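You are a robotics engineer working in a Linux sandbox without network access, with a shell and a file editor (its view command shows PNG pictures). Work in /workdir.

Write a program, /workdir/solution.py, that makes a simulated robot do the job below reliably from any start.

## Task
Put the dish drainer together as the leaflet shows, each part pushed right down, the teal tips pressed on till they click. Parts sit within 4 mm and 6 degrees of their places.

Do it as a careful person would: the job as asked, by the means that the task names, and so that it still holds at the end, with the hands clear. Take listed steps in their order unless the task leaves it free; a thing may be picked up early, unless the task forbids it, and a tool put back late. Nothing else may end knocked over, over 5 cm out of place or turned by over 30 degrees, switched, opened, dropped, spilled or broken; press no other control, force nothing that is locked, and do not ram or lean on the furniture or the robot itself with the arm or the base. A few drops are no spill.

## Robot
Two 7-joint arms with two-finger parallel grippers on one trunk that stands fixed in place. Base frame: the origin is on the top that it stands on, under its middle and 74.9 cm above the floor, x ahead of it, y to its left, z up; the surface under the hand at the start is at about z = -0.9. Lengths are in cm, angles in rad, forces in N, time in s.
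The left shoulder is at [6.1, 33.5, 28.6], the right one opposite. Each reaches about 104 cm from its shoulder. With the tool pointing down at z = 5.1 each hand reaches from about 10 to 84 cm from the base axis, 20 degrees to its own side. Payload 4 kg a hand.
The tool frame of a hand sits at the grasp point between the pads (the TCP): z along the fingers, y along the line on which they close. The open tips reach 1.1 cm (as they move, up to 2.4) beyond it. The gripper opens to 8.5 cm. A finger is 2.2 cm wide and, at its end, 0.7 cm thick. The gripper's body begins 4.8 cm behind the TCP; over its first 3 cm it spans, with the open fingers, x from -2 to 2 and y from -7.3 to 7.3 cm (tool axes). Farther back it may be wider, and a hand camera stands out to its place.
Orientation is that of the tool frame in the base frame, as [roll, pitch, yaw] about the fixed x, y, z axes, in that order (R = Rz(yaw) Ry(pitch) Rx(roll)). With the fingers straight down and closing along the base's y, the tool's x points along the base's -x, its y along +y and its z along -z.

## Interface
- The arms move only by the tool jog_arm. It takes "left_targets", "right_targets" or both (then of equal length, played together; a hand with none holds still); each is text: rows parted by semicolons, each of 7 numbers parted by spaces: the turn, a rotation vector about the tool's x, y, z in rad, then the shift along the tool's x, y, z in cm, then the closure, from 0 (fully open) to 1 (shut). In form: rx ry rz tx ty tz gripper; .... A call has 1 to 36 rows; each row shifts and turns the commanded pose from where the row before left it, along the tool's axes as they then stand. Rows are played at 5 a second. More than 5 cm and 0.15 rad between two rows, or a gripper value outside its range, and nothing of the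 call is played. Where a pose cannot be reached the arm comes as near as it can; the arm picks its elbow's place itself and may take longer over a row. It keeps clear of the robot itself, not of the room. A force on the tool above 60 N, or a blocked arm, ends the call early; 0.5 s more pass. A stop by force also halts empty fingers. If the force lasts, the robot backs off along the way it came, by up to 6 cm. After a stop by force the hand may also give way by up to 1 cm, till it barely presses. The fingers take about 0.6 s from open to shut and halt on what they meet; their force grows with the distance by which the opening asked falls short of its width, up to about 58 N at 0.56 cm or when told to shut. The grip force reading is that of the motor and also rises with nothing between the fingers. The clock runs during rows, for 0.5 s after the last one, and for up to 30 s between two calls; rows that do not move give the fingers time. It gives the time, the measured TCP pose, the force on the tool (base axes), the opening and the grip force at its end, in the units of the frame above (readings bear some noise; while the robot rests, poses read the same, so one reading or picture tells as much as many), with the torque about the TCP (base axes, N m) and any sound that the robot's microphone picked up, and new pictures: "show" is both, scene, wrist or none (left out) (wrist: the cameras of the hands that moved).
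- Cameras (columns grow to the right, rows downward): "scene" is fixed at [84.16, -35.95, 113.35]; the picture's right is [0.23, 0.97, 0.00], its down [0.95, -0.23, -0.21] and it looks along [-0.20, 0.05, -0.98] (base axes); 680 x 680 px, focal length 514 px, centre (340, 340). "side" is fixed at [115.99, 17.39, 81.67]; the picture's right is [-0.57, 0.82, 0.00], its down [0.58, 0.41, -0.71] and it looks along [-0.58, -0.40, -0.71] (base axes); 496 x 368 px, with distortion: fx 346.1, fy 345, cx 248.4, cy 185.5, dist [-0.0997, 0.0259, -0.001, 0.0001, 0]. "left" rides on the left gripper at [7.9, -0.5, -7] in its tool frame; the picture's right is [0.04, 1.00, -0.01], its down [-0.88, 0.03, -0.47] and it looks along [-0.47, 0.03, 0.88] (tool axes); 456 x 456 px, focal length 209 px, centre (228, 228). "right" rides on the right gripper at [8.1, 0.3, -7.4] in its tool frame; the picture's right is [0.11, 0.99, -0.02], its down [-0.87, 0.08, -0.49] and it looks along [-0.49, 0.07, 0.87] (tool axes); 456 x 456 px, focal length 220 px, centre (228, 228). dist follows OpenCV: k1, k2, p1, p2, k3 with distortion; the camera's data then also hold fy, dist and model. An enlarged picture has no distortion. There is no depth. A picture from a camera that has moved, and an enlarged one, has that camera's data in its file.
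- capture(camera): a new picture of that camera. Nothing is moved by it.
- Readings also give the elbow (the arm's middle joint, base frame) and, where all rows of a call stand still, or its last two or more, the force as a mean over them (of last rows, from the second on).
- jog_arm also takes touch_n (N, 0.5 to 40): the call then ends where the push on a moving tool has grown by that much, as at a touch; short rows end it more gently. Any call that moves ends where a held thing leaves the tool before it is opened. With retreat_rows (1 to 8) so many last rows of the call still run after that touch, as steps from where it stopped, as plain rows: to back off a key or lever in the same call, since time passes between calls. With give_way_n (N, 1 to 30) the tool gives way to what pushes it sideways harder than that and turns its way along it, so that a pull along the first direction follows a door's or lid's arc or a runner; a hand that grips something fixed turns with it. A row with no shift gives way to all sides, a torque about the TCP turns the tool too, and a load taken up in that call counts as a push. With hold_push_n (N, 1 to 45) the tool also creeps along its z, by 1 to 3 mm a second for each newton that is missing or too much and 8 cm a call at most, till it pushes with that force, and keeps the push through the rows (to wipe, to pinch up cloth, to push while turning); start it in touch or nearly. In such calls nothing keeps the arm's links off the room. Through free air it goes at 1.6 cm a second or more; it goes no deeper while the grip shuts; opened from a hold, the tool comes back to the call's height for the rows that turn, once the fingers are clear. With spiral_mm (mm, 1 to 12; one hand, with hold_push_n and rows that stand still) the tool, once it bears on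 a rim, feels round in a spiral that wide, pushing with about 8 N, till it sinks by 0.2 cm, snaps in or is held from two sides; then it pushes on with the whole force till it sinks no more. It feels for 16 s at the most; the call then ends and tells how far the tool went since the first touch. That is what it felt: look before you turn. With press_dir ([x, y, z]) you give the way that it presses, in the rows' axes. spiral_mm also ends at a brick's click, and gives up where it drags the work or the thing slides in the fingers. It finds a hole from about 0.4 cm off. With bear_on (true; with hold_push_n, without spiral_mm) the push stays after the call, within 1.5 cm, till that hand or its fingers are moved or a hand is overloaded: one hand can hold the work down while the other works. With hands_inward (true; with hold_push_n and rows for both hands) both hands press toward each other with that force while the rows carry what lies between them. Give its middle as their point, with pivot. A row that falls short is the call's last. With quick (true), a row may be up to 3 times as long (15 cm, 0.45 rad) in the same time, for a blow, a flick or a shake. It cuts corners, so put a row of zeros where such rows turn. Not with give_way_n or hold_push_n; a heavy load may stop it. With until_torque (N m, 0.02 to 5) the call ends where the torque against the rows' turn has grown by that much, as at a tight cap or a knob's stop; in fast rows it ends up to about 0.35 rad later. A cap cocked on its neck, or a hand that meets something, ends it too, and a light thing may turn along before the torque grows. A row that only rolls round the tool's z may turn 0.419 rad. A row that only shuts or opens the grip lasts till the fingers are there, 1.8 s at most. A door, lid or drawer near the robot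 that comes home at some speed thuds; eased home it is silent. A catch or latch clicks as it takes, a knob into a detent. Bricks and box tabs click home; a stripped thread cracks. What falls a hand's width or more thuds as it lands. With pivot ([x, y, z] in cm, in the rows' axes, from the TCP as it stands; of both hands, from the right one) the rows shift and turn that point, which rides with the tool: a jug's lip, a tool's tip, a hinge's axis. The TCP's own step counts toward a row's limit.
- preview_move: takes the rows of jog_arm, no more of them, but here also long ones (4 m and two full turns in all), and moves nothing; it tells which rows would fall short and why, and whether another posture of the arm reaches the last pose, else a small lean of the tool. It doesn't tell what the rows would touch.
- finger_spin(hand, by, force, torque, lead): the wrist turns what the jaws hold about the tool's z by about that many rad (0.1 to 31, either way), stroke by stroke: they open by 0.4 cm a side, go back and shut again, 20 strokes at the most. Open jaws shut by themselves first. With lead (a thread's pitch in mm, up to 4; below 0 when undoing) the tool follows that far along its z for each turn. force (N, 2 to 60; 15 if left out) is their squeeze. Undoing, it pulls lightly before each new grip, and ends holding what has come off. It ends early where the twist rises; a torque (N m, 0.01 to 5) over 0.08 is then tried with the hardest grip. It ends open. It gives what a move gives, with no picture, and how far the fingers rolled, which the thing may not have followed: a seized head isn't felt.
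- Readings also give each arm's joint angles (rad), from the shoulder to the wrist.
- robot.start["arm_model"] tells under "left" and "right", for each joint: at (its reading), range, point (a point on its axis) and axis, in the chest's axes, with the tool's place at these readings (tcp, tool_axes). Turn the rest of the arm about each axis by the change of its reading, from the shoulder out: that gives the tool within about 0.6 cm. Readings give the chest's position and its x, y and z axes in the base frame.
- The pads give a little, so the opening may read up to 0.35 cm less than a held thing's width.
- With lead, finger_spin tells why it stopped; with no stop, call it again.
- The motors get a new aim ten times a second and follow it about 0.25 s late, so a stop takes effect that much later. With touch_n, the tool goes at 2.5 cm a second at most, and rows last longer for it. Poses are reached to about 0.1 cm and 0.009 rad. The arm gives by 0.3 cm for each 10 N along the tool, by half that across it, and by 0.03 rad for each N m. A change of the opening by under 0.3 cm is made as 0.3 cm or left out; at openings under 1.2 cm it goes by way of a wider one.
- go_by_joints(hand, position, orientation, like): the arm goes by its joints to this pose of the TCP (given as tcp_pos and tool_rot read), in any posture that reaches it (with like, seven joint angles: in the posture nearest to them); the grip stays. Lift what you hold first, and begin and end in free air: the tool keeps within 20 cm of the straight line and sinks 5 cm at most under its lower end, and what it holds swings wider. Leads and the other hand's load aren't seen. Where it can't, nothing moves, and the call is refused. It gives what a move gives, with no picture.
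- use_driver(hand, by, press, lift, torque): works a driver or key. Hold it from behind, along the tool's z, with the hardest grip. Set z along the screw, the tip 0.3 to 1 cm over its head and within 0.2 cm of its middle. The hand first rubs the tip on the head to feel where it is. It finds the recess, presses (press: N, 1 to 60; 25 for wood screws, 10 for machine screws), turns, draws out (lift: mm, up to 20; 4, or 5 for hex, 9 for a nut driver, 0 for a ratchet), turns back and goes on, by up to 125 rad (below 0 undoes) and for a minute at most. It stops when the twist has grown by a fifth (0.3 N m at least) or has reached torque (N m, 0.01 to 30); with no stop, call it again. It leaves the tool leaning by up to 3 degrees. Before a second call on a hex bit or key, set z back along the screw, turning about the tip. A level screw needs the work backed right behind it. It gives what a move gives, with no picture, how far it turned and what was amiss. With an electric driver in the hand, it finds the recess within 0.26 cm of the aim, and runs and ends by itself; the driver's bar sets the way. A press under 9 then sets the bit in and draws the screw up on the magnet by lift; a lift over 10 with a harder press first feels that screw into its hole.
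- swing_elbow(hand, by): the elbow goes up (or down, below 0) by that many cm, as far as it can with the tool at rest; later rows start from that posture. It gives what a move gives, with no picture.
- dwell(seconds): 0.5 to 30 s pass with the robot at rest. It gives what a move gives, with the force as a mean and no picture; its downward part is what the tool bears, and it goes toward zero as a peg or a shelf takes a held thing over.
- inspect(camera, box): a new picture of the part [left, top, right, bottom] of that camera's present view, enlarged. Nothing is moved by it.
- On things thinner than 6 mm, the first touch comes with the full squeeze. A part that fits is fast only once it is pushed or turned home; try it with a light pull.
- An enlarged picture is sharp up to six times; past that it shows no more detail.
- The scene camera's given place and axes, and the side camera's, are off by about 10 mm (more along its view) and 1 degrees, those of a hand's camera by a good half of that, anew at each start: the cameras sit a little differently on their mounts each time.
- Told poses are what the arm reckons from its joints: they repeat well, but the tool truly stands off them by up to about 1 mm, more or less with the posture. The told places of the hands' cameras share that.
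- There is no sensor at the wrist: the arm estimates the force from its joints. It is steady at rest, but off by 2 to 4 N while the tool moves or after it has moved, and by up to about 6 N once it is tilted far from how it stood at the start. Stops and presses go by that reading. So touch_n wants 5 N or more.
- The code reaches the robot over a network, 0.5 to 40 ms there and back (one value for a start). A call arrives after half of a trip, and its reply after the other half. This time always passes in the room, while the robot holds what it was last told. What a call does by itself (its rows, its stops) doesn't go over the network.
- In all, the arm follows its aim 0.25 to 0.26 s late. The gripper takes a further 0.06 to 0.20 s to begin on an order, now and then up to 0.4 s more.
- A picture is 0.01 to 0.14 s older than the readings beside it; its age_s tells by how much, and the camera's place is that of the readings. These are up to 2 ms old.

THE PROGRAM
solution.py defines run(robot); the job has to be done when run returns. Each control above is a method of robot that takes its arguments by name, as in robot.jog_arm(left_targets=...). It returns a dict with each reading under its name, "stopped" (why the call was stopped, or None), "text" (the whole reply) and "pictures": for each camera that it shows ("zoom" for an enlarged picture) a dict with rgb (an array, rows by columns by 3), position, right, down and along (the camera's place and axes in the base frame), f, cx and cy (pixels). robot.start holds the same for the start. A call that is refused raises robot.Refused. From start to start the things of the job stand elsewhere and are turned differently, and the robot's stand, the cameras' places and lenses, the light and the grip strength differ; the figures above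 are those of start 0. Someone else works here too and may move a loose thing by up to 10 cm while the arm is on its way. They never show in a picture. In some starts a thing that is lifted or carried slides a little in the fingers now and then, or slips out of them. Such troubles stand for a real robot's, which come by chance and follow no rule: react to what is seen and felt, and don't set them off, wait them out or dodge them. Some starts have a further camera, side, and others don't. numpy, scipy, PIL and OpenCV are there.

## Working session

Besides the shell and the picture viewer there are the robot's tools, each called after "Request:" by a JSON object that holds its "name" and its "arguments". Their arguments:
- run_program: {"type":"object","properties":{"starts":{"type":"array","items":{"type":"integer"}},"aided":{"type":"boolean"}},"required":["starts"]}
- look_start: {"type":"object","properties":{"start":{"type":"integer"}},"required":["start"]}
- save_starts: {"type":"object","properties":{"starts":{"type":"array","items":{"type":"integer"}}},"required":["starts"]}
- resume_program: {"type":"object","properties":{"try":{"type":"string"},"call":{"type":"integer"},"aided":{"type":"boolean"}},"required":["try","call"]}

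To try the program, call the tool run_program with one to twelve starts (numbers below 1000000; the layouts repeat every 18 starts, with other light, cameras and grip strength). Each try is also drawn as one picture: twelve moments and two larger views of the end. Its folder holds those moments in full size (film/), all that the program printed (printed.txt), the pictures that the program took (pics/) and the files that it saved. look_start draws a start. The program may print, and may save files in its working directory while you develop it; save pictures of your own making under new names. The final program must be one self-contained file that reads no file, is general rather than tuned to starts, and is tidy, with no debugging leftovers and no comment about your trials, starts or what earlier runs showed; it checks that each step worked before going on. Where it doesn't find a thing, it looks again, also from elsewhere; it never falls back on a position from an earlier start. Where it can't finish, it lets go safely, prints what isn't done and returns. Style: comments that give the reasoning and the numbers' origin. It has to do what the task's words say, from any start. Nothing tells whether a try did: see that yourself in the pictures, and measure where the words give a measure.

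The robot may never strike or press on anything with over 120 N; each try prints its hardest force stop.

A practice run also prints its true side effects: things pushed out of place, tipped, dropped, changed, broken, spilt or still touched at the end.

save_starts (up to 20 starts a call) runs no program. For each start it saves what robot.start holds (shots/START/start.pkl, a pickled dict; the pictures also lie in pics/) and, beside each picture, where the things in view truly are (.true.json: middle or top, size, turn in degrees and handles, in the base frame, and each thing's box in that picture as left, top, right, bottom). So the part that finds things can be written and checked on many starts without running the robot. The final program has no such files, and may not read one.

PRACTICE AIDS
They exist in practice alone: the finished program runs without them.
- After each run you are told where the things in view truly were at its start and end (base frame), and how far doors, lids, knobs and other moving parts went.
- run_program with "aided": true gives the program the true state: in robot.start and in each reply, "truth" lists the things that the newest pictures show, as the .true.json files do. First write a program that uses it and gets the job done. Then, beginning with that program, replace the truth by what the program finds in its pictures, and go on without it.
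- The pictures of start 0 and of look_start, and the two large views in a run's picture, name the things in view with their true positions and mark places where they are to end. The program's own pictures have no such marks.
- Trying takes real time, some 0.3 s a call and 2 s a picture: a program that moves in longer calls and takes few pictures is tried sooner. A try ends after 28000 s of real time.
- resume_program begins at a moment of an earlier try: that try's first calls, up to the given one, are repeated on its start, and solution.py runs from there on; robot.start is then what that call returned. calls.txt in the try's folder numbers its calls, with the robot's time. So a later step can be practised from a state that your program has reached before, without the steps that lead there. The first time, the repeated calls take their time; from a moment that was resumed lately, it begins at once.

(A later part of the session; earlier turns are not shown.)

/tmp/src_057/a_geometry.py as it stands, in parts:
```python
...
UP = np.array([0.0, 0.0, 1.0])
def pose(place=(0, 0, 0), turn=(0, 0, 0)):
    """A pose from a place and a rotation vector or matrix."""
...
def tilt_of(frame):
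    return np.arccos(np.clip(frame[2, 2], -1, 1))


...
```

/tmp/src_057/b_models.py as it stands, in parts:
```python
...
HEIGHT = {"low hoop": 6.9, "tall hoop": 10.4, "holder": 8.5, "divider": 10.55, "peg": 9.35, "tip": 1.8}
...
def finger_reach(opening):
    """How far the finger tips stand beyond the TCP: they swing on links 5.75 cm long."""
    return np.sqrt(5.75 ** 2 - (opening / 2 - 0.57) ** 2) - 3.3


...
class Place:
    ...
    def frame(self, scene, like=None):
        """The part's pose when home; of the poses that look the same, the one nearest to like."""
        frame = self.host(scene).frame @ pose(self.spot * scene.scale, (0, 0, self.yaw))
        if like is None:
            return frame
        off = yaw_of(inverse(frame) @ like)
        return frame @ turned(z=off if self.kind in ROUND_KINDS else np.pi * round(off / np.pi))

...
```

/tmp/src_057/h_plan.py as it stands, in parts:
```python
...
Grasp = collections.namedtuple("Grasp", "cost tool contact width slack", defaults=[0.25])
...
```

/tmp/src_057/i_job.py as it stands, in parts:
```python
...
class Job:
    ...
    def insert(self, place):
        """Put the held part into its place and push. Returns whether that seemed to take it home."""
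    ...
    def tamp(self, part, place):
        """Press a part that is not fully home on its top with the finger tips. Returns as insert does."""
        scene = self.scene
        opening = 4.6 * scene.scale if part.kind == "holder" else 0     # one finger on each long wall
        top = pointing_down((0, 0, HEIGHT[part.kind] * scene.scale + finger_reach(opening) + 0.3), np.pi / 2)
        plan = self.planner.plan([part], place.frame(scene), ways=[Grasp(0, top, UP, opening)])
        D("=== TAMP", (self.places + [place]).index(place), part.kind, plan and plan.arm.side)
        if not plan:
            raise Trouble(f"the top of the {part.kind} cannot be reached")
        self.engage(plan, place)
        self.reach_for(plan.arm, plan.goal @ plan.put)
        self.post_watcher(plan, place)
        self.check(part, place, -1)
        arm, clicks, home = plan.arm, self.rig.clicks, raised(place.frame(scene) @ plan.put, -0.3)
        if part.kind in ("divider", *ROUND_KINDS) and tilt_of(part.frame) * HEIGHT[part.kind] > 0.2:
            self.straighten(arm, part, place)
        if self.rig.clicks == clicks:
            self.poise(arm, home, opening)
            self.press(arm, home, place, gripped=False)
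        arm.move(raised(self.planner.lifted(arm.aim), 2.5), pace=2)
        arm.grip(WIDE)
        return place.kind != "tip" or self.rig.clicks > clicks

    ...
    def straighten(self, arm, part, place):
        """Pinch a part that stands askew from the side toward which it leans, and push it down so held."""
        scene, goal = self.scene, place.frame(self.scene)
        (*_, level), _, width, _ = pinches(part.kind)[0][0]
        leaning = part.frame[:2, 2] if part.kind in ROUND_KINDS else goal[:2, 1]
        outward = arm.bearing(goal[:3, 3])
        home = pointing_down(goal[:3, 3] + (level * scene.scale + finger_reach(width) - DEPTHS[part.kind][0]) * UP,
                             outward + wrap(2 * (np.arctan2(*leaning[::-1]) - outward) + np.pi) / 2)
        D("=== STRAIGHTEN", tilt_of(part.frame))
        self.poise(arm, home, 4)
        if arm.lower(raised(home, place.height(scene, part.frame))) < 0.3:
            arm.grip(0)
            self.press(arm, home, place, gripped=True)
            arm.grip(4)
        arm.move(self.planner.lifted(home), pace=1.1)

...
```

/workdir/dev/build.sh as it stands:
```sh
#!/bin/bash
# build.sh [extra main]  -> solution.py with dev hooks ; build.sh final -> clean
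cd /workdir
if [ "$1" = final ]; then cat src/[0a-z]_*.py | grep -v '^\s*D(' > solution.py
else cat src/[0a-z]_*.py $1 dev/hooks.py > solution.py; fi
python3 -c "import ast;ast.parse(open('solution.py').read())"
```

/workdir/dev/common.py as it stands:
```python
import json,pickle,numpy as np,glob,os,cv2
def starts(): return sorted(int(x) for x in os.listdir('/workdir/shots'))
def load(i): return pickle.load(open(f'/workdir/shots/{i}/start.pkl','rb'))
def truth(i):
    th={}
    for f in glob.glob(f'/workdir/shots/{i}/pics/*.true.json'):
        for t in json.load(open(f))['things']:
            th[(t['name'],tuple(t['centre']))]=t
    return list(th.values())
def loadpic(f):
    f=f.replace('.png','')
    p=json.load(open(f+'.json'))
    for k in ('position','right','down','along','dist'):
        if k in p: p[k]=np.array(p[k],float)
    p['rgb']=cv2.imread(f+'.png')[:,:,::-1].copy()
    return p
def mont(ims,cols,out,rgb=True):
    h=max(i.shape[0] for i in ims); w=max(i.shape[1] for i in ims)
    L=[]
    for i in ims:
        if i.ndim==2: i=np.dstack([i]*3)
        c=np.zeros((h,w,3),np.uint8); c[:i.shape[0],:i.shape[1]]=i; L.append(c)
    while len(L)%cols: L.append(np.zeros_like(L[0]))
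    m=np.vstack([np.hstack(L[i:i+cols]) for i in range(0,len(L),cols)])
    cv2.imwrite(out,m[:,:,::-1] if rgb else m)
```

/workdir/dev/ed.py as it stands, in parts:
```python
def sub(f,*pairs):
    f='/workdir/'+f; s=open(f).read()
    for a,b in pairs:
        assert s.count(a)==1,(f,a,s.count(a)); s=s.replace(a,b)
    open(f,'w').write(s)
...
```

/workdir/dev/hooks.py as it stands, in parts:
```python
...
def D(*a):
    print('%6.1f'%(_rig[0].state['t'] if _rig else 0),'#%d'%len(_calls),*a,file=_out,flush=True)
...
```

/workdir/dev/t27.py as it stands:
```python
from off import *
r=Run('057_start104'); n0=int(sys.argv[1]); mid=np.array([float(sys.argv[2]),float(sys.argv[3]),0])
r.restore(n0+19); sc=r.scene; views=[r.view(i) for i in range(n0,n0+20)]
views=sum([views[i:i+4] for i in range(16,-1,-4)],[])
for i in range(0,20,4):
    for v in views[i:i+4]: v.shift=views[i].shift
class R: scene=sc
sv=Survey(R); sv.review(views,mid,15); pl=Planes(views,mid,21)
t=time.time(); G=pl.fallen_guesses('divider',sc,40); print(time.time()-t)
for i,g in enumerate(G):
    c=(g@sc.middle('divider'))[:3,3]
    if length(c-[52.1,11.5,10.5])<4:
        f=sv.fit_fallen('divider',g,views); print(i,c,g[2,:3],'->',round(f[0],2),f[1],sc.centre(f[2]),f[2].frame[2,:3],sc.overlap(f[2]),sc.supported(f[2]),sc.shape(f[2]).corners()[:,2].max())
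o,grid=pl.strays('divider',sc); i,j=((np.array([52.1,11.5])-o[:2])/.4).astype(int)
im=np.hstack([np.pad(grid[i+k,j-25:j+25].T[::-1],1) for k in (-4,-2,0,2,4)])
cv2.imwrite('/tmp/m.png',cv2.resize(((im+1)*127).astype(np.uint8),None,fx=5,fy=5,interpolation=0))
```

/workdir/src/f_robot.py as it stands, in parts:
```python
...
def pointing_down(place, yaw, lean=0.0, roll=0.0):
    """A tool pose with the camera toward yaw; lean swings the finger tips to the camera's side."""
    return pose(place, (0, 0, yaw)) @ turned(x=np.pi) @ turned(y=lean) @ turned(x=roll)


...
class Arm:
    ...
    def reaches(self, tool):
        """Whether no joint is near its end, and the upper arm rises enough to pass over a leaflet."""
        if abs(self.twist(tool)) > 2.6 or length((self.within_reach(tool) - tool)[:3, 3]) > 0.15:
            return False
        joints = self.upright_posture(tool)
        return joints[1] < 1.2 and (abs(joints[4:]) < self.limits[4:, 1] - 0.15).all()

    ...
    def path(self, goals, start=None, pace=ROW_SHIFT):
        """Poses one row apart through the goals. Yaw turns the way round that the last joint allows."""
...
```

```bash
cd /workdir/dev; grep -n "TAMP\|TROUBLE\|PLAN 1[0-9]\|CHECK.*tip" ../runs/057_start94/dev.txt | cut -c1-170 | head -40; cat ../src/b_models.py | sed -n 1,180p
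```

```text
68: 214.0 #156 === TAMP 0 low hoop right
98: 290.1 #216 === TAMP 1 low hoop right
129: 369.4 #277 === TAMP 2 low hoop right
159: 451.2 #337 === TAMP 3 tall hoop right
188: 519.6 #396 === TAMP 4 tall hoop right
217: 588.0 #454 === TAMP 5 tall hoop right
235: 639.4 #488 TROUBLE the holder is no longer where it was
303: 871.5 #663 === PLAN 10 peg left cost 0.7 at [65.134 20.996  0.093] lean 0.16 0.16 open 2.8 [0.   0.   1.15]
317: 911.5 #697 === PLAN 11 peg left cost 0.4 at [69.555 20.227  0.094] lean 0.16 0.16 open 2.8 [0.   0.   1.15]
333: 952.0 #733 === PLAN 12 tip right cost 1.6 at [53.306 20.71   0.067] lean 0.16 0.16 open 3.4 [0.    0.    2.142]
350:1013.6 #776   CHECK 0.99 0 [-0.063 -0.051  0.418] tilt 0.074 tip base [60.445 -4.151 -0.558]
351:1013.6 #776 === TAMP 12 tip right
352:1016.1 #781   CHECK 0.96 0 [-0.104 -0.022  0.533] tilt 0.070 tip base [60.476 -4.163 -0.485]
368:1046.4 #806   CHECK 0.98 0 [ 0.     0.    -0.066] tilt 0.006 tip base [60.48  -4.146 -0.468]
369:1046.4 #806 === PLAN 13 tip right cost 2.0 at [57.979 21.813  0.065] lean 0.31 0.31 open 3.4 [0.    0.    2.142]
385:1097.0 #845   CHECK 0.97 0 [ 0.015 -0.02   0.802] tilt 0.008 tip base [60.442 -4.174 -0.496]
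386:1097.0 #845 === TAMP 13 tip right
387:1099.8 #850   CHECK 0.99 0 [-0.021 -0.027  0.838] tilt 0.010 tip base [60.489 -4.166 -0.428]
403:1128.3 #874   CHECK 0.99 0 [ 0.008 -0.016 -0.03 ] tilt 0.003 tip base [60.472 -4.178 -0.403]
404:1128.3 #874 === PLAN 14 tip left cost 1.7 at [63.545 25.037  0.06 ] lean 0.16 0.16 open 3.4 [0.    0.    2.142]
420:1186.5 #914   CHECK 1.00 0 [0.058 0.002 0.766] tilt 0.018 tip base [60.493 -4.109 -0.528]
421:1186.5 #914 === TAMP 14 tip None
422:1186.5 #914 TROUBLE the top of the tip cannot be reached
423:1186.5 #914 === TAMP 14 tip None
424:1186.5 #914 TROUBLE the top of the tip cannot be reached
425:1186.5 #914 === TAMP 14 tip None
426:1186.5 #914 TROUBLE the top of the tip cannot be reached
427:1186.5 #914 === TAMP 14 tip None
428:1186.5 #914 TROUBLE the top of the tip cannot be reached
429:1186.5 #914 === TAMP 14 tip None
430:1186.5 #914 TROUBLE the top of the tip cannot be reached
431:1186.5 #914 === TAMP 14 tip None
432:1186.5 #914 TROUBLE the top of the tip cannot be reached
433:1186.5 #914 === TAMP 14 tip None
434:1186.5 #914 TROUBLE the top of the tip cannot be reached
435:1186.5 #914 === TAMP 14 tip None
436:1186.5 #914 TROUBLE the top of the tip cannot be reached
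437:1186.5 #914 === TAMP 14 tip None
438:1186.5 #914 TROUBLE the top of the tip cannot be reached
439:1186.5 #914 === TAMP 14 tip None


# --------------------------------------------------------------------------
# The kit and the hand. The measures were taken from enlarged pictures and are
# given for a base 30 cm long; the whole kit shares one scale, found at run time.
# Each thing's origin is in the middle of its foot, with z up.
# --------------------------------------------------------------------------

FLOOR = 1.4                                         # the base's inner floor, which all parts stand on
HOOP_XS = [-12.8 + 2.8 * i for i in range(6)]       # its six pairs of hoop sockets
HOOP_Y, HOOP_SPAN, WIRE = 3.0, 4.0, 0.4             # their middle line, half span and the wire's radius
PEG_XS, PEG_Y = [-12.0 + 5.5 * i for i in range(4)], -6.6
SEAT_X, SEAT_Y = 10.0, 3.0                          # the frame that takes the holder
STAND = 5.53, -7.0                                  # the slot for the divider on its tray
HOLDER_FLOOR, PEG_SHOULDER, TRAY_FLOOR = 0.4, 8.5, 0.5
HEIGHT = {"low hoop": 6.9, "tall hoop": 10.4, "holder": 8.5, "divider": 10.55, "peg": 9.35, "tip": 1.8}

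KIT = {"holder": 1, "tall hoop": 3, "low hoop": 3, "divider": 1, "peg": 4, "tip": 4}    # most telling first
TRAYS = ("hoop tray", "peg tray")
FLAT_KINDS = ("base", *TRAYS)
TEAL_KINDS = ("holder", "low hoop", "tip")
ROUND_KINDS = ("peg", "tip")


def _socket(x, y, foot, top, bore, outer, look):
    """A sleeve; its dark bore begins under a chamfer 1.2 mm deep."""
    return [rod((x, y, foot), (x, y, top), outer, look), rod((x, y, foot), (x, y, top - 0.12), bore, HOLE)]


def _walls(x, y, half_x, half_y, thick, foot, top, look):
    return [wall for s in (-1, 1) for wall in (
        box((x - half_x, y + s * half_y, foot), (x + half_x, y + s * (half_y - thick), top), look),
        box((x + s * half_x, y - half_y + thick, foot), (x + s * (half_x - thick), y + half_y - thick, top), look))]


def _base():
    """A slab with a rim, the holder's frame, and the sockets for hoops and pegs."""
    solids = [box((-15, -10, 0), (15, 10, FLOOR), LIGHT)]
    solids += _walls(0, 0, 14.97, 9.97, 0.4, FLOOR, 1.87, LIGHT)
    solids += _walls(SEAT_X, SEAT_Y, 3.15, 4.85, 0.28, FLOOR, 2.56, LIGHT)
    for x, side in itertools.product(HOOP_XS, (-1, 1)):
        solids += _socket(x, HOOP_Y + side * HOOP_SPAN, FLOOR, 3.0, 0.42, 0.8, LIGHT)
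    for x in PEG_XS:
        solids += _socket(x, PEG_Y, FLOOR, 3.2, 0.62, 1.0, LIGHT)
    return solids


def _tray():
    return [box((-10.4, -11.2, 0), (10.4, 11.2, TRAY_FLOOR), WOOD), *_walls(0, 0, 10.6, 11.37, 0.47, 0, 1.42, WOOD)]


def _hoop_tray():
    return _tray() + [solid for x in (-6.22, 0, 6.22) for y in (-9.32, -1.32, 1.32, 9.32)
                      for solid in _socket(x, y, TRAY_FLOOR, 2.2, 0.4, 0.8, WOOD)]


def _peg_tray():
    stand = _walls(*STAND, 3.05, 0.67, 0.42, TRAY_FLOOR, 2.35, WOOD)
    return _tray() + stand + [solid for y in (-7.5, -2.5, 2.5, 7.5)
                              for solid in _socket(-7.03, y, TRAY_FLOOR, 2.15, 0.62, 1.02, WOOD)]


def _hoop(height, look):
    """A wire arch in the x-z plane, its bends made of four straight pieces each."""
    bend, angle = 1.6, np.linspace(0, np.pi / 2, 5)
    corner = np.c_[HOOP_SPAN - bend + bend * np.cos(angle), 0 * angle, height - WIRE - bend + bend * np.sin(angle)]
    line = np.r_[[[HOOP_SPAN, 0, 0]], corner, corner[::-1] * [-1, 1, 1], [[-HOOP_SPAN, 0, 0]]]
    return [rod(start, end, WIRE, look) for start, end in zip(line, line[1:])]


def _holder():
    """An open box, with a pair of ribs in each long wall to guide the divider."""
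    ribs = [box((s * 2.52, t * 0.26, HOLDER_FLOOR), (s * 2.12, t * 0.53, 7.83), TEAL)
            for s in (-1, 1) for t in (-1, 1)]
    return (_walls(0, 0, 2.8, 4.5, 0.28, 0, HEIGHT["holder"], TEAL) + ribs
            + [box((-2.52, -4.22, 0), (2.52, 4.22, HOLDER_FLOOR), TEAL)])


SHAPES = {kind: Shape.of(solids) for kind, solids in {
    "base": _base(),
    "hoop tray": _hoop_tray(),
    "peg tray": _peg_tray(),
    "low hoop": _hoop(HEIGHT["low hoop"], TEAL),
    "tall hoop": _hoop(HEIGHT["tall hoop"], BLACK),
    "holder": _holder(),
    "divider": [box((-2.45, -0.2, 0), (2.45, 0.2, 8.2), BLACK),
                box((-1.37, -0.2, 8.2), (1.37, 0.2, HEIGHT["divider"]), BLACK)],
    "peg": [rod((0, 0, 0), (0, 0, PEG_SHOULDER), 0.6, BLACK),
            rod((0, 0, PEG_SHOULDER), (0, 0, HEIGHT["peg"]), 0.39, BLACK)],
    "tip": [rod((0, 0, 0), (0, 0, 1.4), 0.85, TEAL), rod((0, 0, 0.85), (0, 0, 0.05), 0.45, HOLE),
            rod((0, 0, 1.4), (0, 0, HEIGHT["tip"]), 0.5, TEAL)],
    # The wide open finger tips in the tool frame: black rubber on a grey plate.
    "pads": [box((-1.1, s * inner, -2.64), (1.1, s * outer, 1.11), look)
             for s in (-1, 1) for inner, outer, look in ((4.265, 4.465, BLACK), (4.465, 5.0, LIGHT))],
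}.items()}


def finger_reach(opening):
    """How far the finger tips stand beyond the TCP: they swing on links 5.75 cm long."""
    return np.sqrt(5.75 ** 2 - (opening / 2 - 0.57) ** 2) - 3.3


def hand_shape(opening, camera):
    """Gripper, cameras and wrist in the tool frame; camera is the hand camera's pose in it."""
    pad, tip = opening / 2, finger_reach(opening)
    swing = np.arcsin(3.7 / 5.75) - np.arcsin((pad - 0.57) / 5.75)
    knuckle = np.array([0, pad + 0.75, tip - 4.45])
    outer = knuckle + [0, 1.8, -0.65]
    crank = apply(pose((0, 3.06, -8.35), (swing, 0, 0)), [0, 3.15, -0.41])
    solids = []
    for s in (np.array([1, 1, 1]), np.array([1, -1, 1])):
        solids += [box(s * [-1.1, pad, tip - 3.75], s * [1.1, pad + 0.8, tip], ROUGH),
                   box(s * [-0.8, pad + 0.5, tip - 4.4], s * [0.8, pad + 1.45, tip - 0.6], ROUGH),
                   rod(s * [0, 1.32, -7.75], s * (knuckle + [0, 0, 0.5]), 0.65, ROUGH, 1.95),
                   rod(s * knuckle, s * (outer + [0, 0.5, -0.2]), 0.65, ROUGH, 1.5),
                   rod(s * outer, s * (crank + 0.12 * (crank - outer)), 0.65, ROUGH, 1.6)]
    housing = apply(camera, [[0, 0, -0.2], [0, 0, -3.2]])
    return Shape.of(solids + [
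        box((-1.6, -2.8, -8.5), (1.6, 2.8, -4.8), ROUGH),           # palm
        rod((0, 0, -8.3), (0, 0, -31), 3.9, ROUGH),                 # body and wrist
        rod(*housing, 1.6, ROUGH, 1.6),
        rod(housing[1], (3, 0, -11), 0.8, ROUGH),                   # the camera's bracket
        box((3, -4.8, -15.8), (8.2, 4.8, -12), ROUGH),              # sensor head above it
        box((-5.7, -2.5, -10.5), (-3, 2.5, -6.4), ROUGH)])          # box on the far side


class Thing:
    """A part of the kit, the base or a tray, where it is believed to be."""

    def __init__(self, kind, frame):
        self.kind, self.frame = kind, frame
        self.hand = None    # while a hand holds it, frame is relative to that hand's tool
        self.place = None   # the Place it sits in, once it is fitted


class Place:
    """Where a part belongs: on the base, on the part in another place, or on a tray. It goes in by depth."""

    def __init__(self, kind, spot, yaw, depth, on=None, tray=None):
        self.kind, self.spot, self.yaw, self.depth, self.on, self.tray = kind, np.array(spot), yaw, depth, on, tray
        self.part, self.tried, self.tamped = None, False, False

    def host(self, scene):
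        return self.on.part if self.on else self.tray or scene.base

    def frame(self, scene, like=None):
        """The part's pose when home; of the poses that look the same, the one nearest to like."""
        frame = self.host(scene).frame @ pose(self.spot * scene.scale, (0, 0, self.yaw))
        if like is None:
            return frame
        off = yaw_of(inverse(frame) @ like)
        return frame @ turned(z=off if self.kind in ROUND_KINDS else np.pi * round(off / np.pi))

    def height(self, scene, frame):
        return (frame - self.frame(scene))[2, 3]

    def reopen(self):
        """Count its part as loose again."""
        self.part.place = None
        self.part = None

    def holds(self, scene, frame, askew=None):
        """Whether a part at this pose is in this place or on its mouth; a tip can jam at 30 degrees."""
        off, askew = inverse(self.frame(scene, frame)) @ frame, askew or (0.7 if self.kind == "tip" else 0.2)
        return (length(off[:2, 3]) < 0.5 and -0.5 < off[2, 3] < self.depth * scene.scale + 0.3
                and length(turn_of(off)) < askew)


def leaflet():
    """The places in the order of the leaflet's steps 2 to 7 (step 1 is the base itself).

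    The hoops are fitted from the holder's end outward, which leaves one side of each free.
    """
    hoops = [Place("low hoop" if i >= 3 else "tall hoop", (HOOP_XS[i], HOOP_Y, FLOOR), np.pi / 2, 1.6)
             for i in (5, 4, 3, 2, 1, 0)]
    holder = Place("holder", (SEAT_X, SEAT_Y, FLOOR), 0, 1.16)
    divider = Place("divider", (0, 0, HOLDER_FLOOR), 0, 7.43, holder)
    pegs = [Place("peg", (x, PEG_Y, FLOOR), 0, 1.8) for x in PEG_XS]
    tips = [Place("tip", (0, 0, PEG_SHOULDER), 0, 0.85, peg) for peg in pegs]
    return [*hoops, holder, divider, *pegs, *tips]
```

```bash
cd /workdir/dev; cat > /tmp/e1.py <<'EOF'
import sys; sys.path.insert(0,'/workdir/dev')
from ed import *
sub('src/i_job.py',
('''        top = pointing_down((0, 0, HEIGHT[part.kind] * scene.scale + finger_reach(opening) + 0.3), np.pi / 2)
        plan = self.planner.plan([part], place.frame(scene), ways=[Grasp(0, top, UP, opening)])
''','''        ways = []
        for lean in np.arange(-6, 7) * 0.05:    # a leaning hand reaches farther, but bears on the top's edge
            top = pointing_down((0, 0, HEIGHT[part.kind] * scene.scale + 0.3 + 0.5 * abs(lean)), np.pi / 2, lean)
            ways.append(Grasp(30 * abs(lean), top @ pose((0, 0, -finger_reach(opening))), UP, opening))
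        plan = self.planner.plan([part], place.frame(scene), ways=ways)
'''),
('''D("=== TAMP", (self.places + [place]).index(place), part.kind, plan and plan.arm.side)''',
 '''D("=== TAMP", (self.places + [place]).index(place), part.kind, plan and plan.arm.side, plan and plan.grasp.cost)'''),
('''        D("=== STRAIGHTEN", tilt_of(part.frame))
''','''        if not arm.reaches(home):
            return
        D("=== STRAIGHTEN", tilt_of(part.frame))
'''))
EOF
python3 /tmp/e1.py; python3 resume.py 057_start94:914 2>&1 | tail -3
```

```text
  File "/workdir/dev/resume.py", line 9, in <module>
    m=next(m for m in r.meta if m['call']>c)
StopIteration
```

Request:
{"name": "resume_program", "arguments": {"try": "057_start94", "call": 914}}

```text
start 94: the program crashed; ended at 1187 s after 0 calls; force stops 1, the hardest at 60 N; side effects: none; picture: runs/059_start94/film.png
truly, at the start (base frame, cm): drainer base middle [60.7, -4.0, 1.1], turned 100.0 degrees; tall black hoop middle [69.9, -44.1, 5.5], turned -58.0 degrees; tall black hoop middle [75.5, -35.0, 5.5], turned -74.0 degrees; tall black hoop middle [63.1, -33.1, 5.5], turned 139.0 degrees; low teal hoop middle [78.8, -39.3, 3.6], turned 137.0 degrees; low teal hoop middle [65.3, -38.1, 3.6], turned -11.0 degrees; low teal hoop middle [71.9, -26.5, 3.6], turned 159.0 degrees; black peg middle [69.5, 20.2, 4.9], turned -50.0 degrees; black peg middle [65.1, 21.0, 4.9], turned -43.0 degrees; black peg middle [58.9, 19.0, 4.9], turned 123.0 degrees; black peg middle [54.2, 16.8, 4.9], turned -31.0 degrees; cutlery holder middle [54.1, 29.1, 4.4], turned 16.0 degrees; black divider middle [67.6, 33.3, 5.5], turned 105.0 degrees; teal tip middle [70.3, 24.9, 0.9], turned -41.0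 degrees; teal tip middle [63.5, 25.0, 0.9], turned -139.0 degrees; teal tip middle [58.0, 21.8, 0.9], turned -155.0 degrees
truly, at the end (base frame, cm): drainer base middle [60.5, -4.1, 1.1], turned 100.0 degrees; tall black hoop middle [59.1, -14.9, 6.4], turned -80.0 degrees; tall black hoop middle [59.6, -17.8, 6.4], turned -80.0 degrees; tall black hoop middle [58.6, -12.0, 6.5], turned 100.0 degrees; low teal hoop middle [58.1, -9.2, 4.7], turned 100.0 degrees; low teal hoop middle [57.7, -6.3, 4.7], turned -80.0 degrees; low teal hoop middle [57.2, -3.4, 4.6], turned 100.0 degrees; black peg middle [66.4, 1.7, 5.8], turned -57.0 degrees; black peg middle [67.4, -4.0, 5.8], turned -63.0 degrees; black peg middle [68.4, -9.6, 5.8], turned 102.0 degrees; black peg middle [69.3, -15.2, 5.8], turned -67.0 degrees; cutlery holder middle [55.7, 5.6, 5.3], turned 100.0 degrees; black divider middle [55.7, 5.6, 6.9], turned 100.0 degrees; teal tip middle [70.4, 24.9, 0.9], turned -41.0 degrees; teal tip middle [67.5, -4.0, 11.6], turned -115.0 degrees; teal tip middle [68.4, -9.6, 10.7], turned 112.0 degrees
Traceback (most recent call last):
  File "solution.py", line 2527, in run
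    try: _run(robot)
         ~~~~^^^^^^^
  File "solution.py", line 2491, in run
    job = Job(robot)
  File "solution.py", line 1980, in __init__
    self.rig = Rig(robot, self.scene)
               ~~~^^^^^^^^^^^^^^^^^^^
  File "solution.py", line 1238, in __init__
    self.lenses = {side: View(robot.start["pictures"][side], side, scene.mounts, None, None) for side in self.arms}
                              ~~~~~~~~~~~~~~~~~~~~~~~^^^^^^
KeyError: 'left'
```

```bash
cd /workdir/dev; sed -i "s/m=next(m for m in r.meta if m\['call'\]>c)/m=next((m for m in r.meta if m['call']>c),r.meta[-1])/" resume.py; python3 resume.py 057_start94:914 2>&1 | tail -3; grep -c _Proxy ../solution.py
```

```text
2
```

Request:
{"name": "resume_program", "arguments": {"try": "057_start94", "call": 914}}

```text
start 94: the program ran to its end; ended at 1408 s after 141 calls; force stops 0; side effects: none; picture: runs/060_start94/film.png
truly, at the start (base frame, cm): drainer base middle [60.7, -4.0, 1.1], turned 100.0 degrees; tall black hoop middle [69.9, -44.1, 5.5], turned -58.0 degrees; tall black hoop middle [75.5, -35.0, 5.5], turned -74.0 degrees; tall black hoop middle [63.1, -33.1, 5.5], turned 139.0 degrees; low teal hoop middle [78.8, -39.3, 3.6], turned 137.0 degrees; low teal hoop middle [65.3, -38.1, 3.6], turned -11.0 degrees; low teal hoop middle [71.9, -26.5, 3.6], turned 159.0 degrees; black peg middle [69.5, 20.2, 4.9], turned -50.0 degrees; black peg middle [65.1, 21.0, 4.9], turned -43.0 degrees; black peg middle [58.9, 19.0, 4.9], turned 123.0 degrees; black peg middle [54.2, 16.8, 4.9], turned -31.0 degrees; cutlery holder middle [54.1, 29.1, 4.4], turned 16.0 degrees; black divider middle [67.6, 33.3, 5.5], turned 105.0 degrees; teal tip middle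 [70.3, 24.9, 0.9], turned -41.0 degrees; teal tip middle [63.5, 25.0, 0.9], turned -139.0 degrees; teal tip middle [58.0, 21.8, 0.9], turned -155.0 degrees
truly, at the end (base frame, cm): drainer base middle [60.5, -4.1, 1.1], turned 100.0 degrees; tall black hoop middle [59.1, -14.9, 6.4], turned -80.0 degrees; tall black hoop middle [59.6, -17.7, 6.4], turned -80.0 degrees; tall black hoop middle [58.6, -12.0, 6.5], turned 100.0 degrees; low teal hoop middle [58.1, -9.2, 4.7], turned 100.0 degrees; low teal hoop middle [57.7, -6.3, 4.7], turned -80.0 degrees; low teal hoop middle [57.2, -3.4, 4.6], turned 100.0 degrees; black peg middle [66.4, 1.7, 5.8], turned -58.0 degrees; black peg middle [67.4, -4.0, 5.8], turned -64.0 degrees; black peg middle [68.4, -9.6, 5.8], turned 102.0 degrees; black peg middle [69.3, -15.2, 5.8], turned -67.0 degrees; cutlery holder middle [55.7, 5.6, 5.3], turned 100.0 degrees; black divider middle [55.7, 5.6, 6.9], turned 100.0 degrees; teal tip middle [66.4, 1.6, 10.7], turned 35.0 degrees; teal tip middle [67.4, -4.0, 10.7], turned -115.0 degrees; teal tip middle [68.4, -9.6, 10.7], turned 112.0 degrees
The dish drainer is put together.
```

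```bash
cd /workdir/dev; bash build.sh; cut -c1-150 ../runs/060_start94/dev.txt | head -60
```

```text
   0.0 #0 === TAMP 14 tip right 1.5
1200.8 #4   lookout 1 [45.909 11.701 32.   ]
1208.9 #10   CHECK 0.98 0 [ 0.096 -0.225  0.805] tilt 0.022 tip base [60.483 -4.124 -0.399]
1214.9 #14   touch 0.83 [ 0.026 -0.04   0.827] [-2.6, 0.9, -0.3]
1216.5 #15   push 2 [-0.024 -0.     0.667] [-2.4, 1.2, 2.5] 0.0 [ 0.001  0.    -0.004]
1218.0 #16   push 5 [-0.024 -0.05   0.637] [-2.5, 1.2, 4.6] 0.0 [ 0.003 -0.002 -0.004]
1219.5 #17   push 8 [ 0.006 -0.04   0.547] [-2.4, 1.0, 7.0] 0.0 [ 0.001 -0.005 -0.006]
1221.0 #18   push 10 [-0.024 -0.1    0.467] [-2.9, 0.7, 8.9] 0.0 [ 0.    -0.002  0.003]
1222.5 #19   push 12 [ 0.026 -0.1    0.437] [-2.7, 0.6, 12.3] 0.0 [ 0.002 -0.004  0.003]
1224.0 #20   push 15 [ 0.036 -0.09   0.417] [-3.1, 0.4, 14.5] 0.0 [ 0.002 -0.007  0.003]
1225.5 #21   push 17 [ 0.006 -0.1    0.387] [-3.5, 1.2, 17.6] 0.0 [-0.    -0.006  0.001]
1227.1 #22   push 20 [-0.014 -0.16   0.287] [-4.3, 1.3, 18.7] 0.0 [-0.    -0.006  0.001]
1228.6 #23   push 22 [ 0.036 -0.16   0.267] [-4.0, 0.9, 21.8] 0.0 [ 0.001 -0.004 -0.001]
1230.1 #24   push 25 [ 0.056 -0.18   0.217] [-4.1, 0.6, 25.0] 0.0 [-0.    -0.006 -0.   ]
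1231.6 #25   push 27 [ 0.036 -0.17   0.177] [-4.4, 0.3, 26.2] 0.0 [-0.009 -0.007 -0.002]
1233.1 #26    > jog_arm {'hold_push_n': np.float64(29.7), 'press_dir': [-0.04960871089660373, -0.022888074595678893, 0.9985064405623428]}  {'heard': '
1233.1 #26   push 30 [-0.054 -0.25  -0.223] [-3.7, 1.9, 26.1] 0.0 [-0.006 -0.002 -0.   ]
1236.9 #29   ease 0.0 [ 0.076 -0.15   0.037] [-3.0, 0.6, -0.1]
1239.3 #35   CHECK 0.99 0 [ 0.051 -0.117  0.02 ] tilt 0.020 tip base [60.49  -4.146 -0.342]
1239.3 #35 === PLAN 15 tip left cost 0.5 at [70.35  24.938  0.056] lean 0.00 0.00 open 3.4 [0.    0.    1.842]
1252.7 #38   lookout 1 [ 61.804 -16.702  32.   ]
1260.0 #41 pre-grasp 1.0 86 [ 0.102 -0.032 -0.   ] [ 0.  0. -0.]
1265.8 #44 pre-grasp 0.97 91 [ 0.004 -0.007 -0.001] [-0.  0.  0.]
1270.2 #47 gripped 1.72 of 1.76 [-0.2, 0.7, 0.9] [-0.063 -0.116 -0.033]
1276.4 #54   sight 2 1.72 peg 0.98/188 base 0.82/550 tip 1.00/26 [ 0.04 -0.01  0.03] [-0.009  0.007  0.   ]
1278.6 #57   sight 2 1.72 peg 1.00/171 base 0.79/469 tip 1.00/28 [-0.04  0.02  0.01] [-0.004  0.001  0.   ]
1281.1 #59   touch 0.88 [0.045 0.029 0.882] [1.5, 1.9, 1.6]
1282.6 #60   push 2 [-0.035  0.109  0.822] [3.0, 1.4, 2.9] 1.72 [ 0.003  0.003 -0.   ]
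1284.1 #61   push 5 [-0.025  0.079  0.772] [1.9, 1.8, 5.8] 1.72 [ 0.002  0.001 -0.   ]
1285.6 #62   push 8 [-0.095  0.089  0.782] [2.8, 1.1, 7.9] 1.72 [ 0.    -0.001 -0.   ]
1287.2 #63   push 10 [-0.095  0.099  0.672] [1.7, 1.8, 9.9] 1.72 [-0.001 -0.003 -0.   ]
1288.7 #64   push 12 [-0.095  0.109  0.662] [1.1, 1.0, 11.8] 1.72 [ 0.001 -0.    -0.   ]
1290.2 #65   push 15 [-0.115  0.109  0.622] [1.9, 1.3, 14.1] 1.72 [-0.001 -0.003 -0.   ]
1291.7 #66   push 18 [-0.095  0.109  0.482] [1.4, 1.0, 17.3] 1.68 [ 0.    -0.005 -0.   ]
1293.2 #67   push 20 [-0.125  0.149  0.292] [1.3, -0.3, 18.8] 1.68 [0.004 0.    0.002]
1294.7 #68   push 22 [-0.075  0.139  0.042] [2.4, 1.7, 20.6] 1.72 [0.004 0.    0.002]
1297.0 #70   ease 0.0 [-0.035  0.149  0.082] [1.8, 0.3, -0.3]
1301.9 #78   CHECK 0.95 0 [ 0.001 -0.062  0.364] tilt 0.038 tip base [60.488 -4.046 -0.493]
1301.9 #78 === TAMP 15 tip left 1.5
1304.5 #81   BASE refound 0.7122002085505735 [-0.032 -0.023  0.047] -0.0005532423923406693
1304.5 #83   CHECK 0.94 0 [ 0.051 -0.051  0.435] tilt 0.037 tip base [60.467 -4.061 -0.462]
1313.3 #87   touch 0.88 [-0.001 -0.059  0.876] [-1.9, 2.6, 2.0]
1314.8 #88   push 2 [-0.031 -0.029  0.846] [-0.5, 0.9, 1.1] 0.0 [-0.001 -0.003  0.001]
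1316.3 #89   push 5 [-0.091  0.001  0.456] [0.3, 1.4, 3.7] 0.0 [-0.002 -0.004  0.001]
1317.8 #90   push 7 [-0.071 -0.029  0.456] [-1.7, 1.6, 6.6] 0.0 [0.002 0.003 0.002]
1319.3 #91   push 10 [-0.071 -0.059  0.426] [-1.6, 0.4, 10.1] 0.0 [-0.001  0.001  0.002]
1320.9 #92   push 12 [-0.101 -0.089  0.396] [-1.7, 1.1, 12.1] 0.0 [-0.002 -0.002  0.001]
1322.4 #93   push 15 [-0.081 -0.029  0.386] [-1.3, 0.7, 14.3] 0.0 [-0.003 -0.005  0.001]
1323.9 #94   push 17 [-0.081 -0.029  0.376] [-1.1, 0.8, 16.9] 0.0 [ 0.    -0.002 -0.   ]
1325.4 #95   push 20 [-0.091  0.001  0.346] [-0.6, 0.7, 20.4] 0.0 [-0.001 -0.005  0.001]
1326.9 #96   push 22 [-0.081  0.011  0.316] [-0.8, 1.0, 22.3] 0.0 [-0.001 -0.008  0.001]
1328.4 #97   push 25 [-0.061  0.031  0.296] [-0.9, 0.8, 24.2] 0.0 [-0.003 -0.003  0.001]
1330.0 #98   push 27 [-0.031  0.011  0.266] [-1.0, 0.8, 26.9] 0.0 [-0.003 -0.005 -0.001]
1331.5 #99   push 30 [-0.061  0.021  0.226] [-0.4, 0.6, 29.6] 0.0 [ 0.002 -0.006  0.001]
1333.0 #100   push 32 [-0.061  0.041  0.206] [-1.0, 0.9, 31.9] 0.0 [ 0.001 -0.007  0.001]
1334.5 #101    > jog_arm {'hold_push_n': np.float64(34.6), 'press_dir': [-0.050927973014614394, 0.021199434714135722, 0.9984773034638412]}  {'heard': 
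1334.5 #101   push 35 [-0.171  0.031 -0.184] [-1.1, 2.1, 33.4] 0.0 [ 0.002 -0.    -0.   ]
1338.2 #104   ease 0.0 [-0.111  0.101  0.006] [1.2, 2.1, 0.0]
1340.9 #108   BASE refound 0.6991869918699187 [0.047 0.012 0.022] -0.001225540945912984
1340.9 #110   CHECK 0.94 0 [-0.042 -0.012 -0.145] tilt 0.012 tip base [60.487 -4.054 -0.527]
```

```bash
cd /workdir/dev; python3 t27.py 182 52.037 15.987 2>&1 | cut -c1-200 | head -30; cat off.py | head -70
```

```text
   guesses divider [0.79 0.78 0.78 0.76 0.74 0.74 0.74 0.74 0.71 0.71 0.71 0.71 0.71 0.71 0.71 0.7  0.7  0.7  0.69 0.69 0.69 0.68 0.68 0.66 0.66 0.66 0.65 0.64 0.63 0.63 0.62 0.62 0.62 0.6  0.6  0.6  
 0.58]
4.390074729919434
from common import *
import time,sys
for _f in sorted(glob.glob('/workdir/src/[a-z]_*.py')): exec(compile(open(_f).read(),_f,'exec'))
np.set_printoptions(precision=3,suppress=True,linewidth=200,legacy='1.25')
def D(*a): print(*a)
NAMES={'drainer base':'base','tall black hoop':'tall hoop','low teal hoop':'low hoop','cutlery holder':'holder','black peg':'peg','teal tip':'tip','black divider':'divider'}
def true_things(T):
    return [Thing(NAMES[t['name']],pose(t['centre'][:2]+[t['foot_top_z'][0]],(0,0,np.radians(t['yaw']+90*('hoop' in t['name']))))) for t in T if t['name'] in NAMES]
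class Run:
    def __init__(s,d):
        s.d=d=glob.glob('/workdir/runs/'+d)[0]; s.meta,s.calls=pickle.load(open(d+'/log.pkl','rb'))
        s.files=sorted(glob.glob(d+'/pics/*_zoom.png'),key=lambda f:int(os.path.basename(f).split('_')[0])); s.start=int(d.split('start')[1].split('_')[0])
        s.scene=Scene()
        L=[i for i in starts() if i%18==s.start%18][0]; s.T=sorted(truth(L),key=lambda t:t['name']!='drainer base')
    def view(s,i):
        m=s.meta[i]; v=View(loadpic(s.files[i]),m['camera'],s.scene.mounts,m['tools'],Shape(**m['robot'])); v.station=m['station']; v.n=i; return v
    def views(s,c0,c1): return [s.view(i) for i,m in enumerate(s.meta) if c0<=m['call']<=c1]
    def restore(s,i):
        m=s.meta[i]; s.scene.mounts.update(m['mounts']); s.scene.scale=m['scale']; s.scene.things=[]
        for k,f,h,p in m['things']:
            t=Thing(k,f.copy()); t.hand=h; s.scene.things.append(t)
def overlay(sc,v,things=None,gain=1.):
    im=np.clip(v.rgb*gain,0,255).astype(np.uint8)
    for t in sc.things if things is None else things:
        e=sc.edges(t,v)
        if len(e):
            o,c=e.measure(.15)
            for p,oo,cc in zip(v.project(e.place),o,c): cv2.circle(im,(int(p[0]*16),int(p[1]*16)),10,(0,255,0) if cc>.4 and abs(oo)<max(.06,.8*v.pixel_at(e.place)) else (255,0,0),-1,cv2.LINE_AA,4)
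    cv2.putText(im,f'{v.n} {v.camera}',(3,14),0,.5,(255,255,0),1)
    return cv2.resize(im,(456,456*im.shape[0]//im.shape[1]),interpolation=cv2.INTER_AREA)
```

```bash
cd /workdir/dev; cat t26.py; cp /tmp/m.png /tmp/m_slices.png; python3 t26.py 2>&1 | tail -2; cat ../src/d_scene.py
```

```text
from off import *
r=Run(sys.argv[1]); n0,cnt=int(sys.argv[2]),int(sys.argv[3]); P=np.array([list(map(float,sys.argv[4:7]))]); ims=[]; best={}
for n in range(n0,n0+cnt):
    r.restore(n); v=r.view(n); c=v.project(P)[0]; d=length(c-np.array(v.rgb.shape[1::-1])/2)
    if d<best.get(v.station,(1e9,))[0]: best[v.station]=(d,v,c)
for d,v,c in best.values():
    half=int(10/v.pixel_at(P))
    im=cv2.getRectSubPix(np.ascontiguousarray(v.rgb.astype(np.uint8)),(2*half,2*half),tuple(map(float,c)))
    ims.append((255*(cv2.resize(im,(300,300),interpolation=cv2.INTER_CUBIC)/255.)**.7).astype(np.uint8))
cv2.imwrite('/tmp/m.png',np.hstack(ims)[...,::-1])
          ~~~~~~~~^^^
IndexError: list index out of range


# --------------------------------------------------------------------------
# What is believed about the table, and how pictures correct it.
# --------------------------------------------------------------------------

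FROM_GUESS = [0.6, 0.5, 0.4, 0.3, 0.2, 0.1]     # edge search ranges, round by round
FROM_NEAR = [0.3, 0.2, 0.12, 0.08]


def leeway(across, up, tilt, yaw, pivot=None):
    """How far a pose may be off: six deviations, in the axes of a pivot given relative to the thing."""
    return np.array([across, across, up, tilt, tilt, yaw]), np.eye(4) if pivot is None else pivot


def evidence(share, count):
    """How much a fit speaks for a pose: edges found count for it, edges missed against it."""
    return count * (share - 0.5)


class Scene:
    """The things found so far, the kit's scale and the cameras' calibration."""

    def __init__(self):
        self.things, self.places = [], leaflet()
        self.scale = 1.0
        self.clutter = {}   # for each side, balls in what has been seen on the table besides the kit
        self.mounts = {camera: np.eye(4) for camera in ("left", "right")}
        self.brackets = {}  # each hand camera's told pose in its tool frame

    def all(self, *kinds):
        return [thing for thing in self.things if thing.kind in kinds]

    @property
    def base(self):
        return self.all("base")[0]

    @property
    def table(self):
        return self.base.frame[2, 3]

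    def loose(self, *kinds):
        return [part for part in self.all(*kinds or KIT) if not part.place and not part.hand]

    def besides(self, thing):
        return [other for other in self.things if other is not thing and not other.hand]

    def middle(self, kind):
        """A part's middle, as a pose in its own frame."""
        return pose((0, 0, HEIGHT[kind] * self.scale / 2))

    def centre(self, part):
        return (part.frame @ self.middle(part.kind))[:3, 3]

    def floor(self, points):
        """The height of the table, or of a tray's or the base's floor, under each point."""
        heights = np.full(len(points), self.table)
        for flat in self.all(*FLAT_KINDS):
            half = self.shape(flat).half[0]
            heights[(abs(apply(inverse(flat.frame), points)[:, :2]) < half[:2]).all(1)] += 2 * half[2]
        return heights

    def above_floor(self, thing):
        balls = self.balls([thing], 0.4)
        return (balls[:, 2] - balls[:, 3] - self.floor(balls[:, :3])).min()

    def leaflet_top(self, points):
        """How high the leaflet may stand at each point.

        It is propped up between the robot and the base, 42 cm wide, and leans back by 30 degrees
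        to a height of 26 cm. The bounds leave it 8 cm of play to either side.
        """
        back, aside = (self.base.frame[:2, 3] - points[:, :2]).T
        return self.table + np.minimum(np.minimum(1.75 * (back - 9), 26), 6 * (34 - abs(aside)))

    def put(self, thing, frame, staying=()):
        """Give a thing a new pose; the base takes its fitted parts along."""
        for part in self.things:
            if part.place and thing in self.all("base") and part not in staying:
                part.frame = frame @ inverse(thing.frame) @ part.frame
        thing.frame = pose(frame[:3, 3], turn_of(frame))     # or rounding errors would compound from fit to fit

    def balls(self, things, step):
        return np.concatenate([np.zeros((0, 4))] + [self.shape(thing).skin(step) for thing in things])

    def overlap(self, thing):
        """The share of a thing that would lie within other things; but a tip may have a peg in it."""
        others = Shape.joined([self.shape(t) for t in self.besides(thing) if (thing.kind, t.kind) != ("tip", "peg")])
        balls = self.balls([thing], 1.0)
        return np.mean(others.distance(balls[:, :3]) < np.maximum(0.3 * balls[:, 3], balls[:, 3] - 0.3))

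    def supported(self, thing):
        """Whether a thing rests on the table or on another; the parts drawn on the leaflet hang in the air."""
        others, balls = Shape.joined([self.shape(t) for t in self.besides(thing)]), self.balls([thing], 1.0)
        return (np.minimum(others.distance(balls[:, :3]), balls[:, 2] - self.table) - balls[:, 3]).min() < 0.9

    def hand(self, side, opening):
        return hand_shape(opening, self.brackets[side] @ self.mounts[side])

    @staticmethod
    def frame_in(thing, view):
        return view.tools[thing.hand] @ thing.frame if thing.hand else thing.frame

    def shape(self, thing, frame=None):
        scale = 1.0 if thing.kind == "pads" else self.scale
        return SHAPES[thing.kind].at(thing.frame if frame is None else frame, scale)

    def edges(self, thing, view):
        shapes = [self.shape(t, self.frame_in(t, view)) for t in [thing] + [t for t in self.things if t is not thing]]
        step = max(5 * view.pixel_at(shapes[0].centre), 0.15)
        return Edges(shapes[0], shapes[1:] + [view.robot] * (thing.kind != "pads"), view.eye, step, view)

    def fit(self, free, views, reaches, sway=0.0, mount=None, scale=False, hunt=()):
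        """Move things until their edges lie on those in the views (robust least squares).

        free maps each thing to its leeway, or to None if it only serves as a reference.
        reaches are the distances, round by round, out to which edges are sought.
        sway lets each camera station but the first shift by about that much: the arms'
        own reckoning is off by a millimetre. mount is (camera, deviations), to calibrate it.
        The things in hunt are first tried all over their leeway.
        Returns for each thing the share of its edges that were found, and their number.
        """
        deviations = {thing: spec[0] for thing, spec in free.items() if spec}
        if sway:
            deviations.update({view.station: np.repeat([sway, sway / 100], 3) for view in views
                               if mount or view.station != views[0].station})
        if mount:
            deviations["mount"] = mount[1]
        if scale:
            deviations["scale"] = np.full(6, 0.03)
        column = {key: slice(6 * i, 6 * i + 6) for i, key in enumerate(deviations)}
        prior = np.concatenate([[], *deviations.values()]) ** -2.0
        total = np.zeros(len(prior))
        # A camera's corrections count from its told pose, a thing's from where it was believed to be.
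        so_far = {view.station: view.shift for view in views} | ({"mount": self.mounts[mount[0]]} if mount else {})
        for key in so_far.keys() & column.keys():
            total[column[key]] = np.r_[so_far[key][:3, 3], turn_of(so_far[key])]

        def advance(key, step):
            """Apply a step to one of the unknowns: the scale, a mount, a thing or a station."""
            total[column[key]] += step
            move = pose(*step.reshape(2, 3))
            if key == "scale":
                self.scale *= 1 + step[0]
            elif key == "mount":
                self.mounts[mount[0]] = self.mounts[mount[0]] @ move
            elif key in free:
                self.put(key, key.frame @ about(free[key][1], move), free)
            for view in views:
                if view.station == key:
                    view.shift = view.shift @ move

        for thing in hunt:
            advance(thing, self.best_step(thing, free[thing], views))
        for reach in reaches:
            matrix, vector = np.diag(prior), -prior * total
            for view, (thing, spec) in itertools.product(views, free.items()):
                edges = self.edges(thing, view)
                if len(edges) < 6:
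                    continue
                miss, clear = edges.measure(reach)
                # Neighbouring points err alike, so a picture counts as 40 points at most.
                weight = (clear / (1 + (miss / (0.3 * reach + 0.5 * view.pixel_at(edges.place))) ** 2)
                          / (0.01 + 0.1 * reach) ** 2 / max(1, len(edges) / 40))
                slope = np.zeros((len(edges), len(prior)))
                frame = self.frame_in(thing, view)
                if spec:
                    slope[:, column[thing]] = edges.slope(frame @ spec[1])
                if view.station in column:
                    slope[:, column[view.station]] = -edges.slope(view.frame)
                if mount and view.camera == mount[0]:
                    slope[:, column["mount"]] = -edges.slope(view.frame)
                if scale and spec:
                    slope[:, column["scale"].start] = ((edges.place - frame[:3, 3]) * edges.out).sum(1)
                matrix += slope.T @ (slope * weight[:, None])
                vector += slope.T @ (miss * weight)
            steps = np.linalg.solve(matrix, vector)
            for key, part in column.items():
                advance(key, steps[part])
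        return {thing: self.match(thing, views) for thing in free}

    def best_step(self, thing, spec, views, reach=2.0, cell=0.04):
        """The shift and turn within a leeway that puts most of a thing's edges on clear ones.

        Glints and shadows add false edges, on which a plain fit can catch. So many steps are
        drawn at random, and the best of them are scattered afresh ever more narrowly.
        """
        grid = np.arange(-reach, reach, cell)
        slopes, clears = [np.zeros((1, 6))], [np.zeros((1, len(grid)))]
        for view in views:
            edges = self.edges(thing, view)
            if len(edges):
                offsets, contrast = edges.scan(reach + 0.1)
                contrast = np.maximum(contrast[:, np.searchsorted(offsets, grid - (offsets[1] - offsets[0]) / 2)], 0)
                slopes.append(edges.slope(self.frame_in(thing, view) @ spec[1]))
                clears.append(contrast ** 2 / (contrast ** 2 + edges.faint ** 2))
        every = 1 + sum(map(len, slopes)) // 400
        slope, clear = np.concatenate(slopes)[::every], np.concatenate(clears)[::every]
        random, steps = np.random.default_rng(0), np.zeros((50, 6))
        for scatter, blur in ((1, 0.15), (0.35, 0.1), (0.15, 0.06)):
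            steps = np.r_[steps, steps.repeat(40, 0) + random.normal(0, scatter, (2000, 6)) * spec[0]]
            table = ndimage.gaussian_filter1d(ndimage.maximum_filter1d(clear, 3), blur / cell)
            cells = np.clip(np.round((steps @ slope.T + reach) / cell).astype(int), 0, len(grid) - 1)
            score = table[np.arange(len(slope)), cells].mean(1) - 0.005 * ((steps / spec[0]) ** 2).sum(1)
            steps = steps[np.argsort(-score)[:50]]
        return steps[0]

    def locate(self, thing, spec, views):
        """Hunt for one thing and fit it. Returns the share of its edges found, and their number."""
        return self.fit({thing: spec}, views, FROM_NEAR, hunt=[thing])[thing]

    def match(self, thing, views):
        """The share of a thing's edges that the views show within a millimetre, and their number."""
        found = [np.zeros(0)]
        for view in views:
            edges = self.edges(thing, view)
            if len(edges):
                miss, clear = edges.measure(0.2)
                shown = (clear > 0.4) & (abs(miss) < max(0.1, 0.8 * view.pixel_at(edges.place)))
                found.append(shown[~edges.rim] if thing.hand else shown)    # rims fade in the hand's shadow
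        found = np.concatenate(found)
        return found.sum() / max(len(found), 1), len(found)
```

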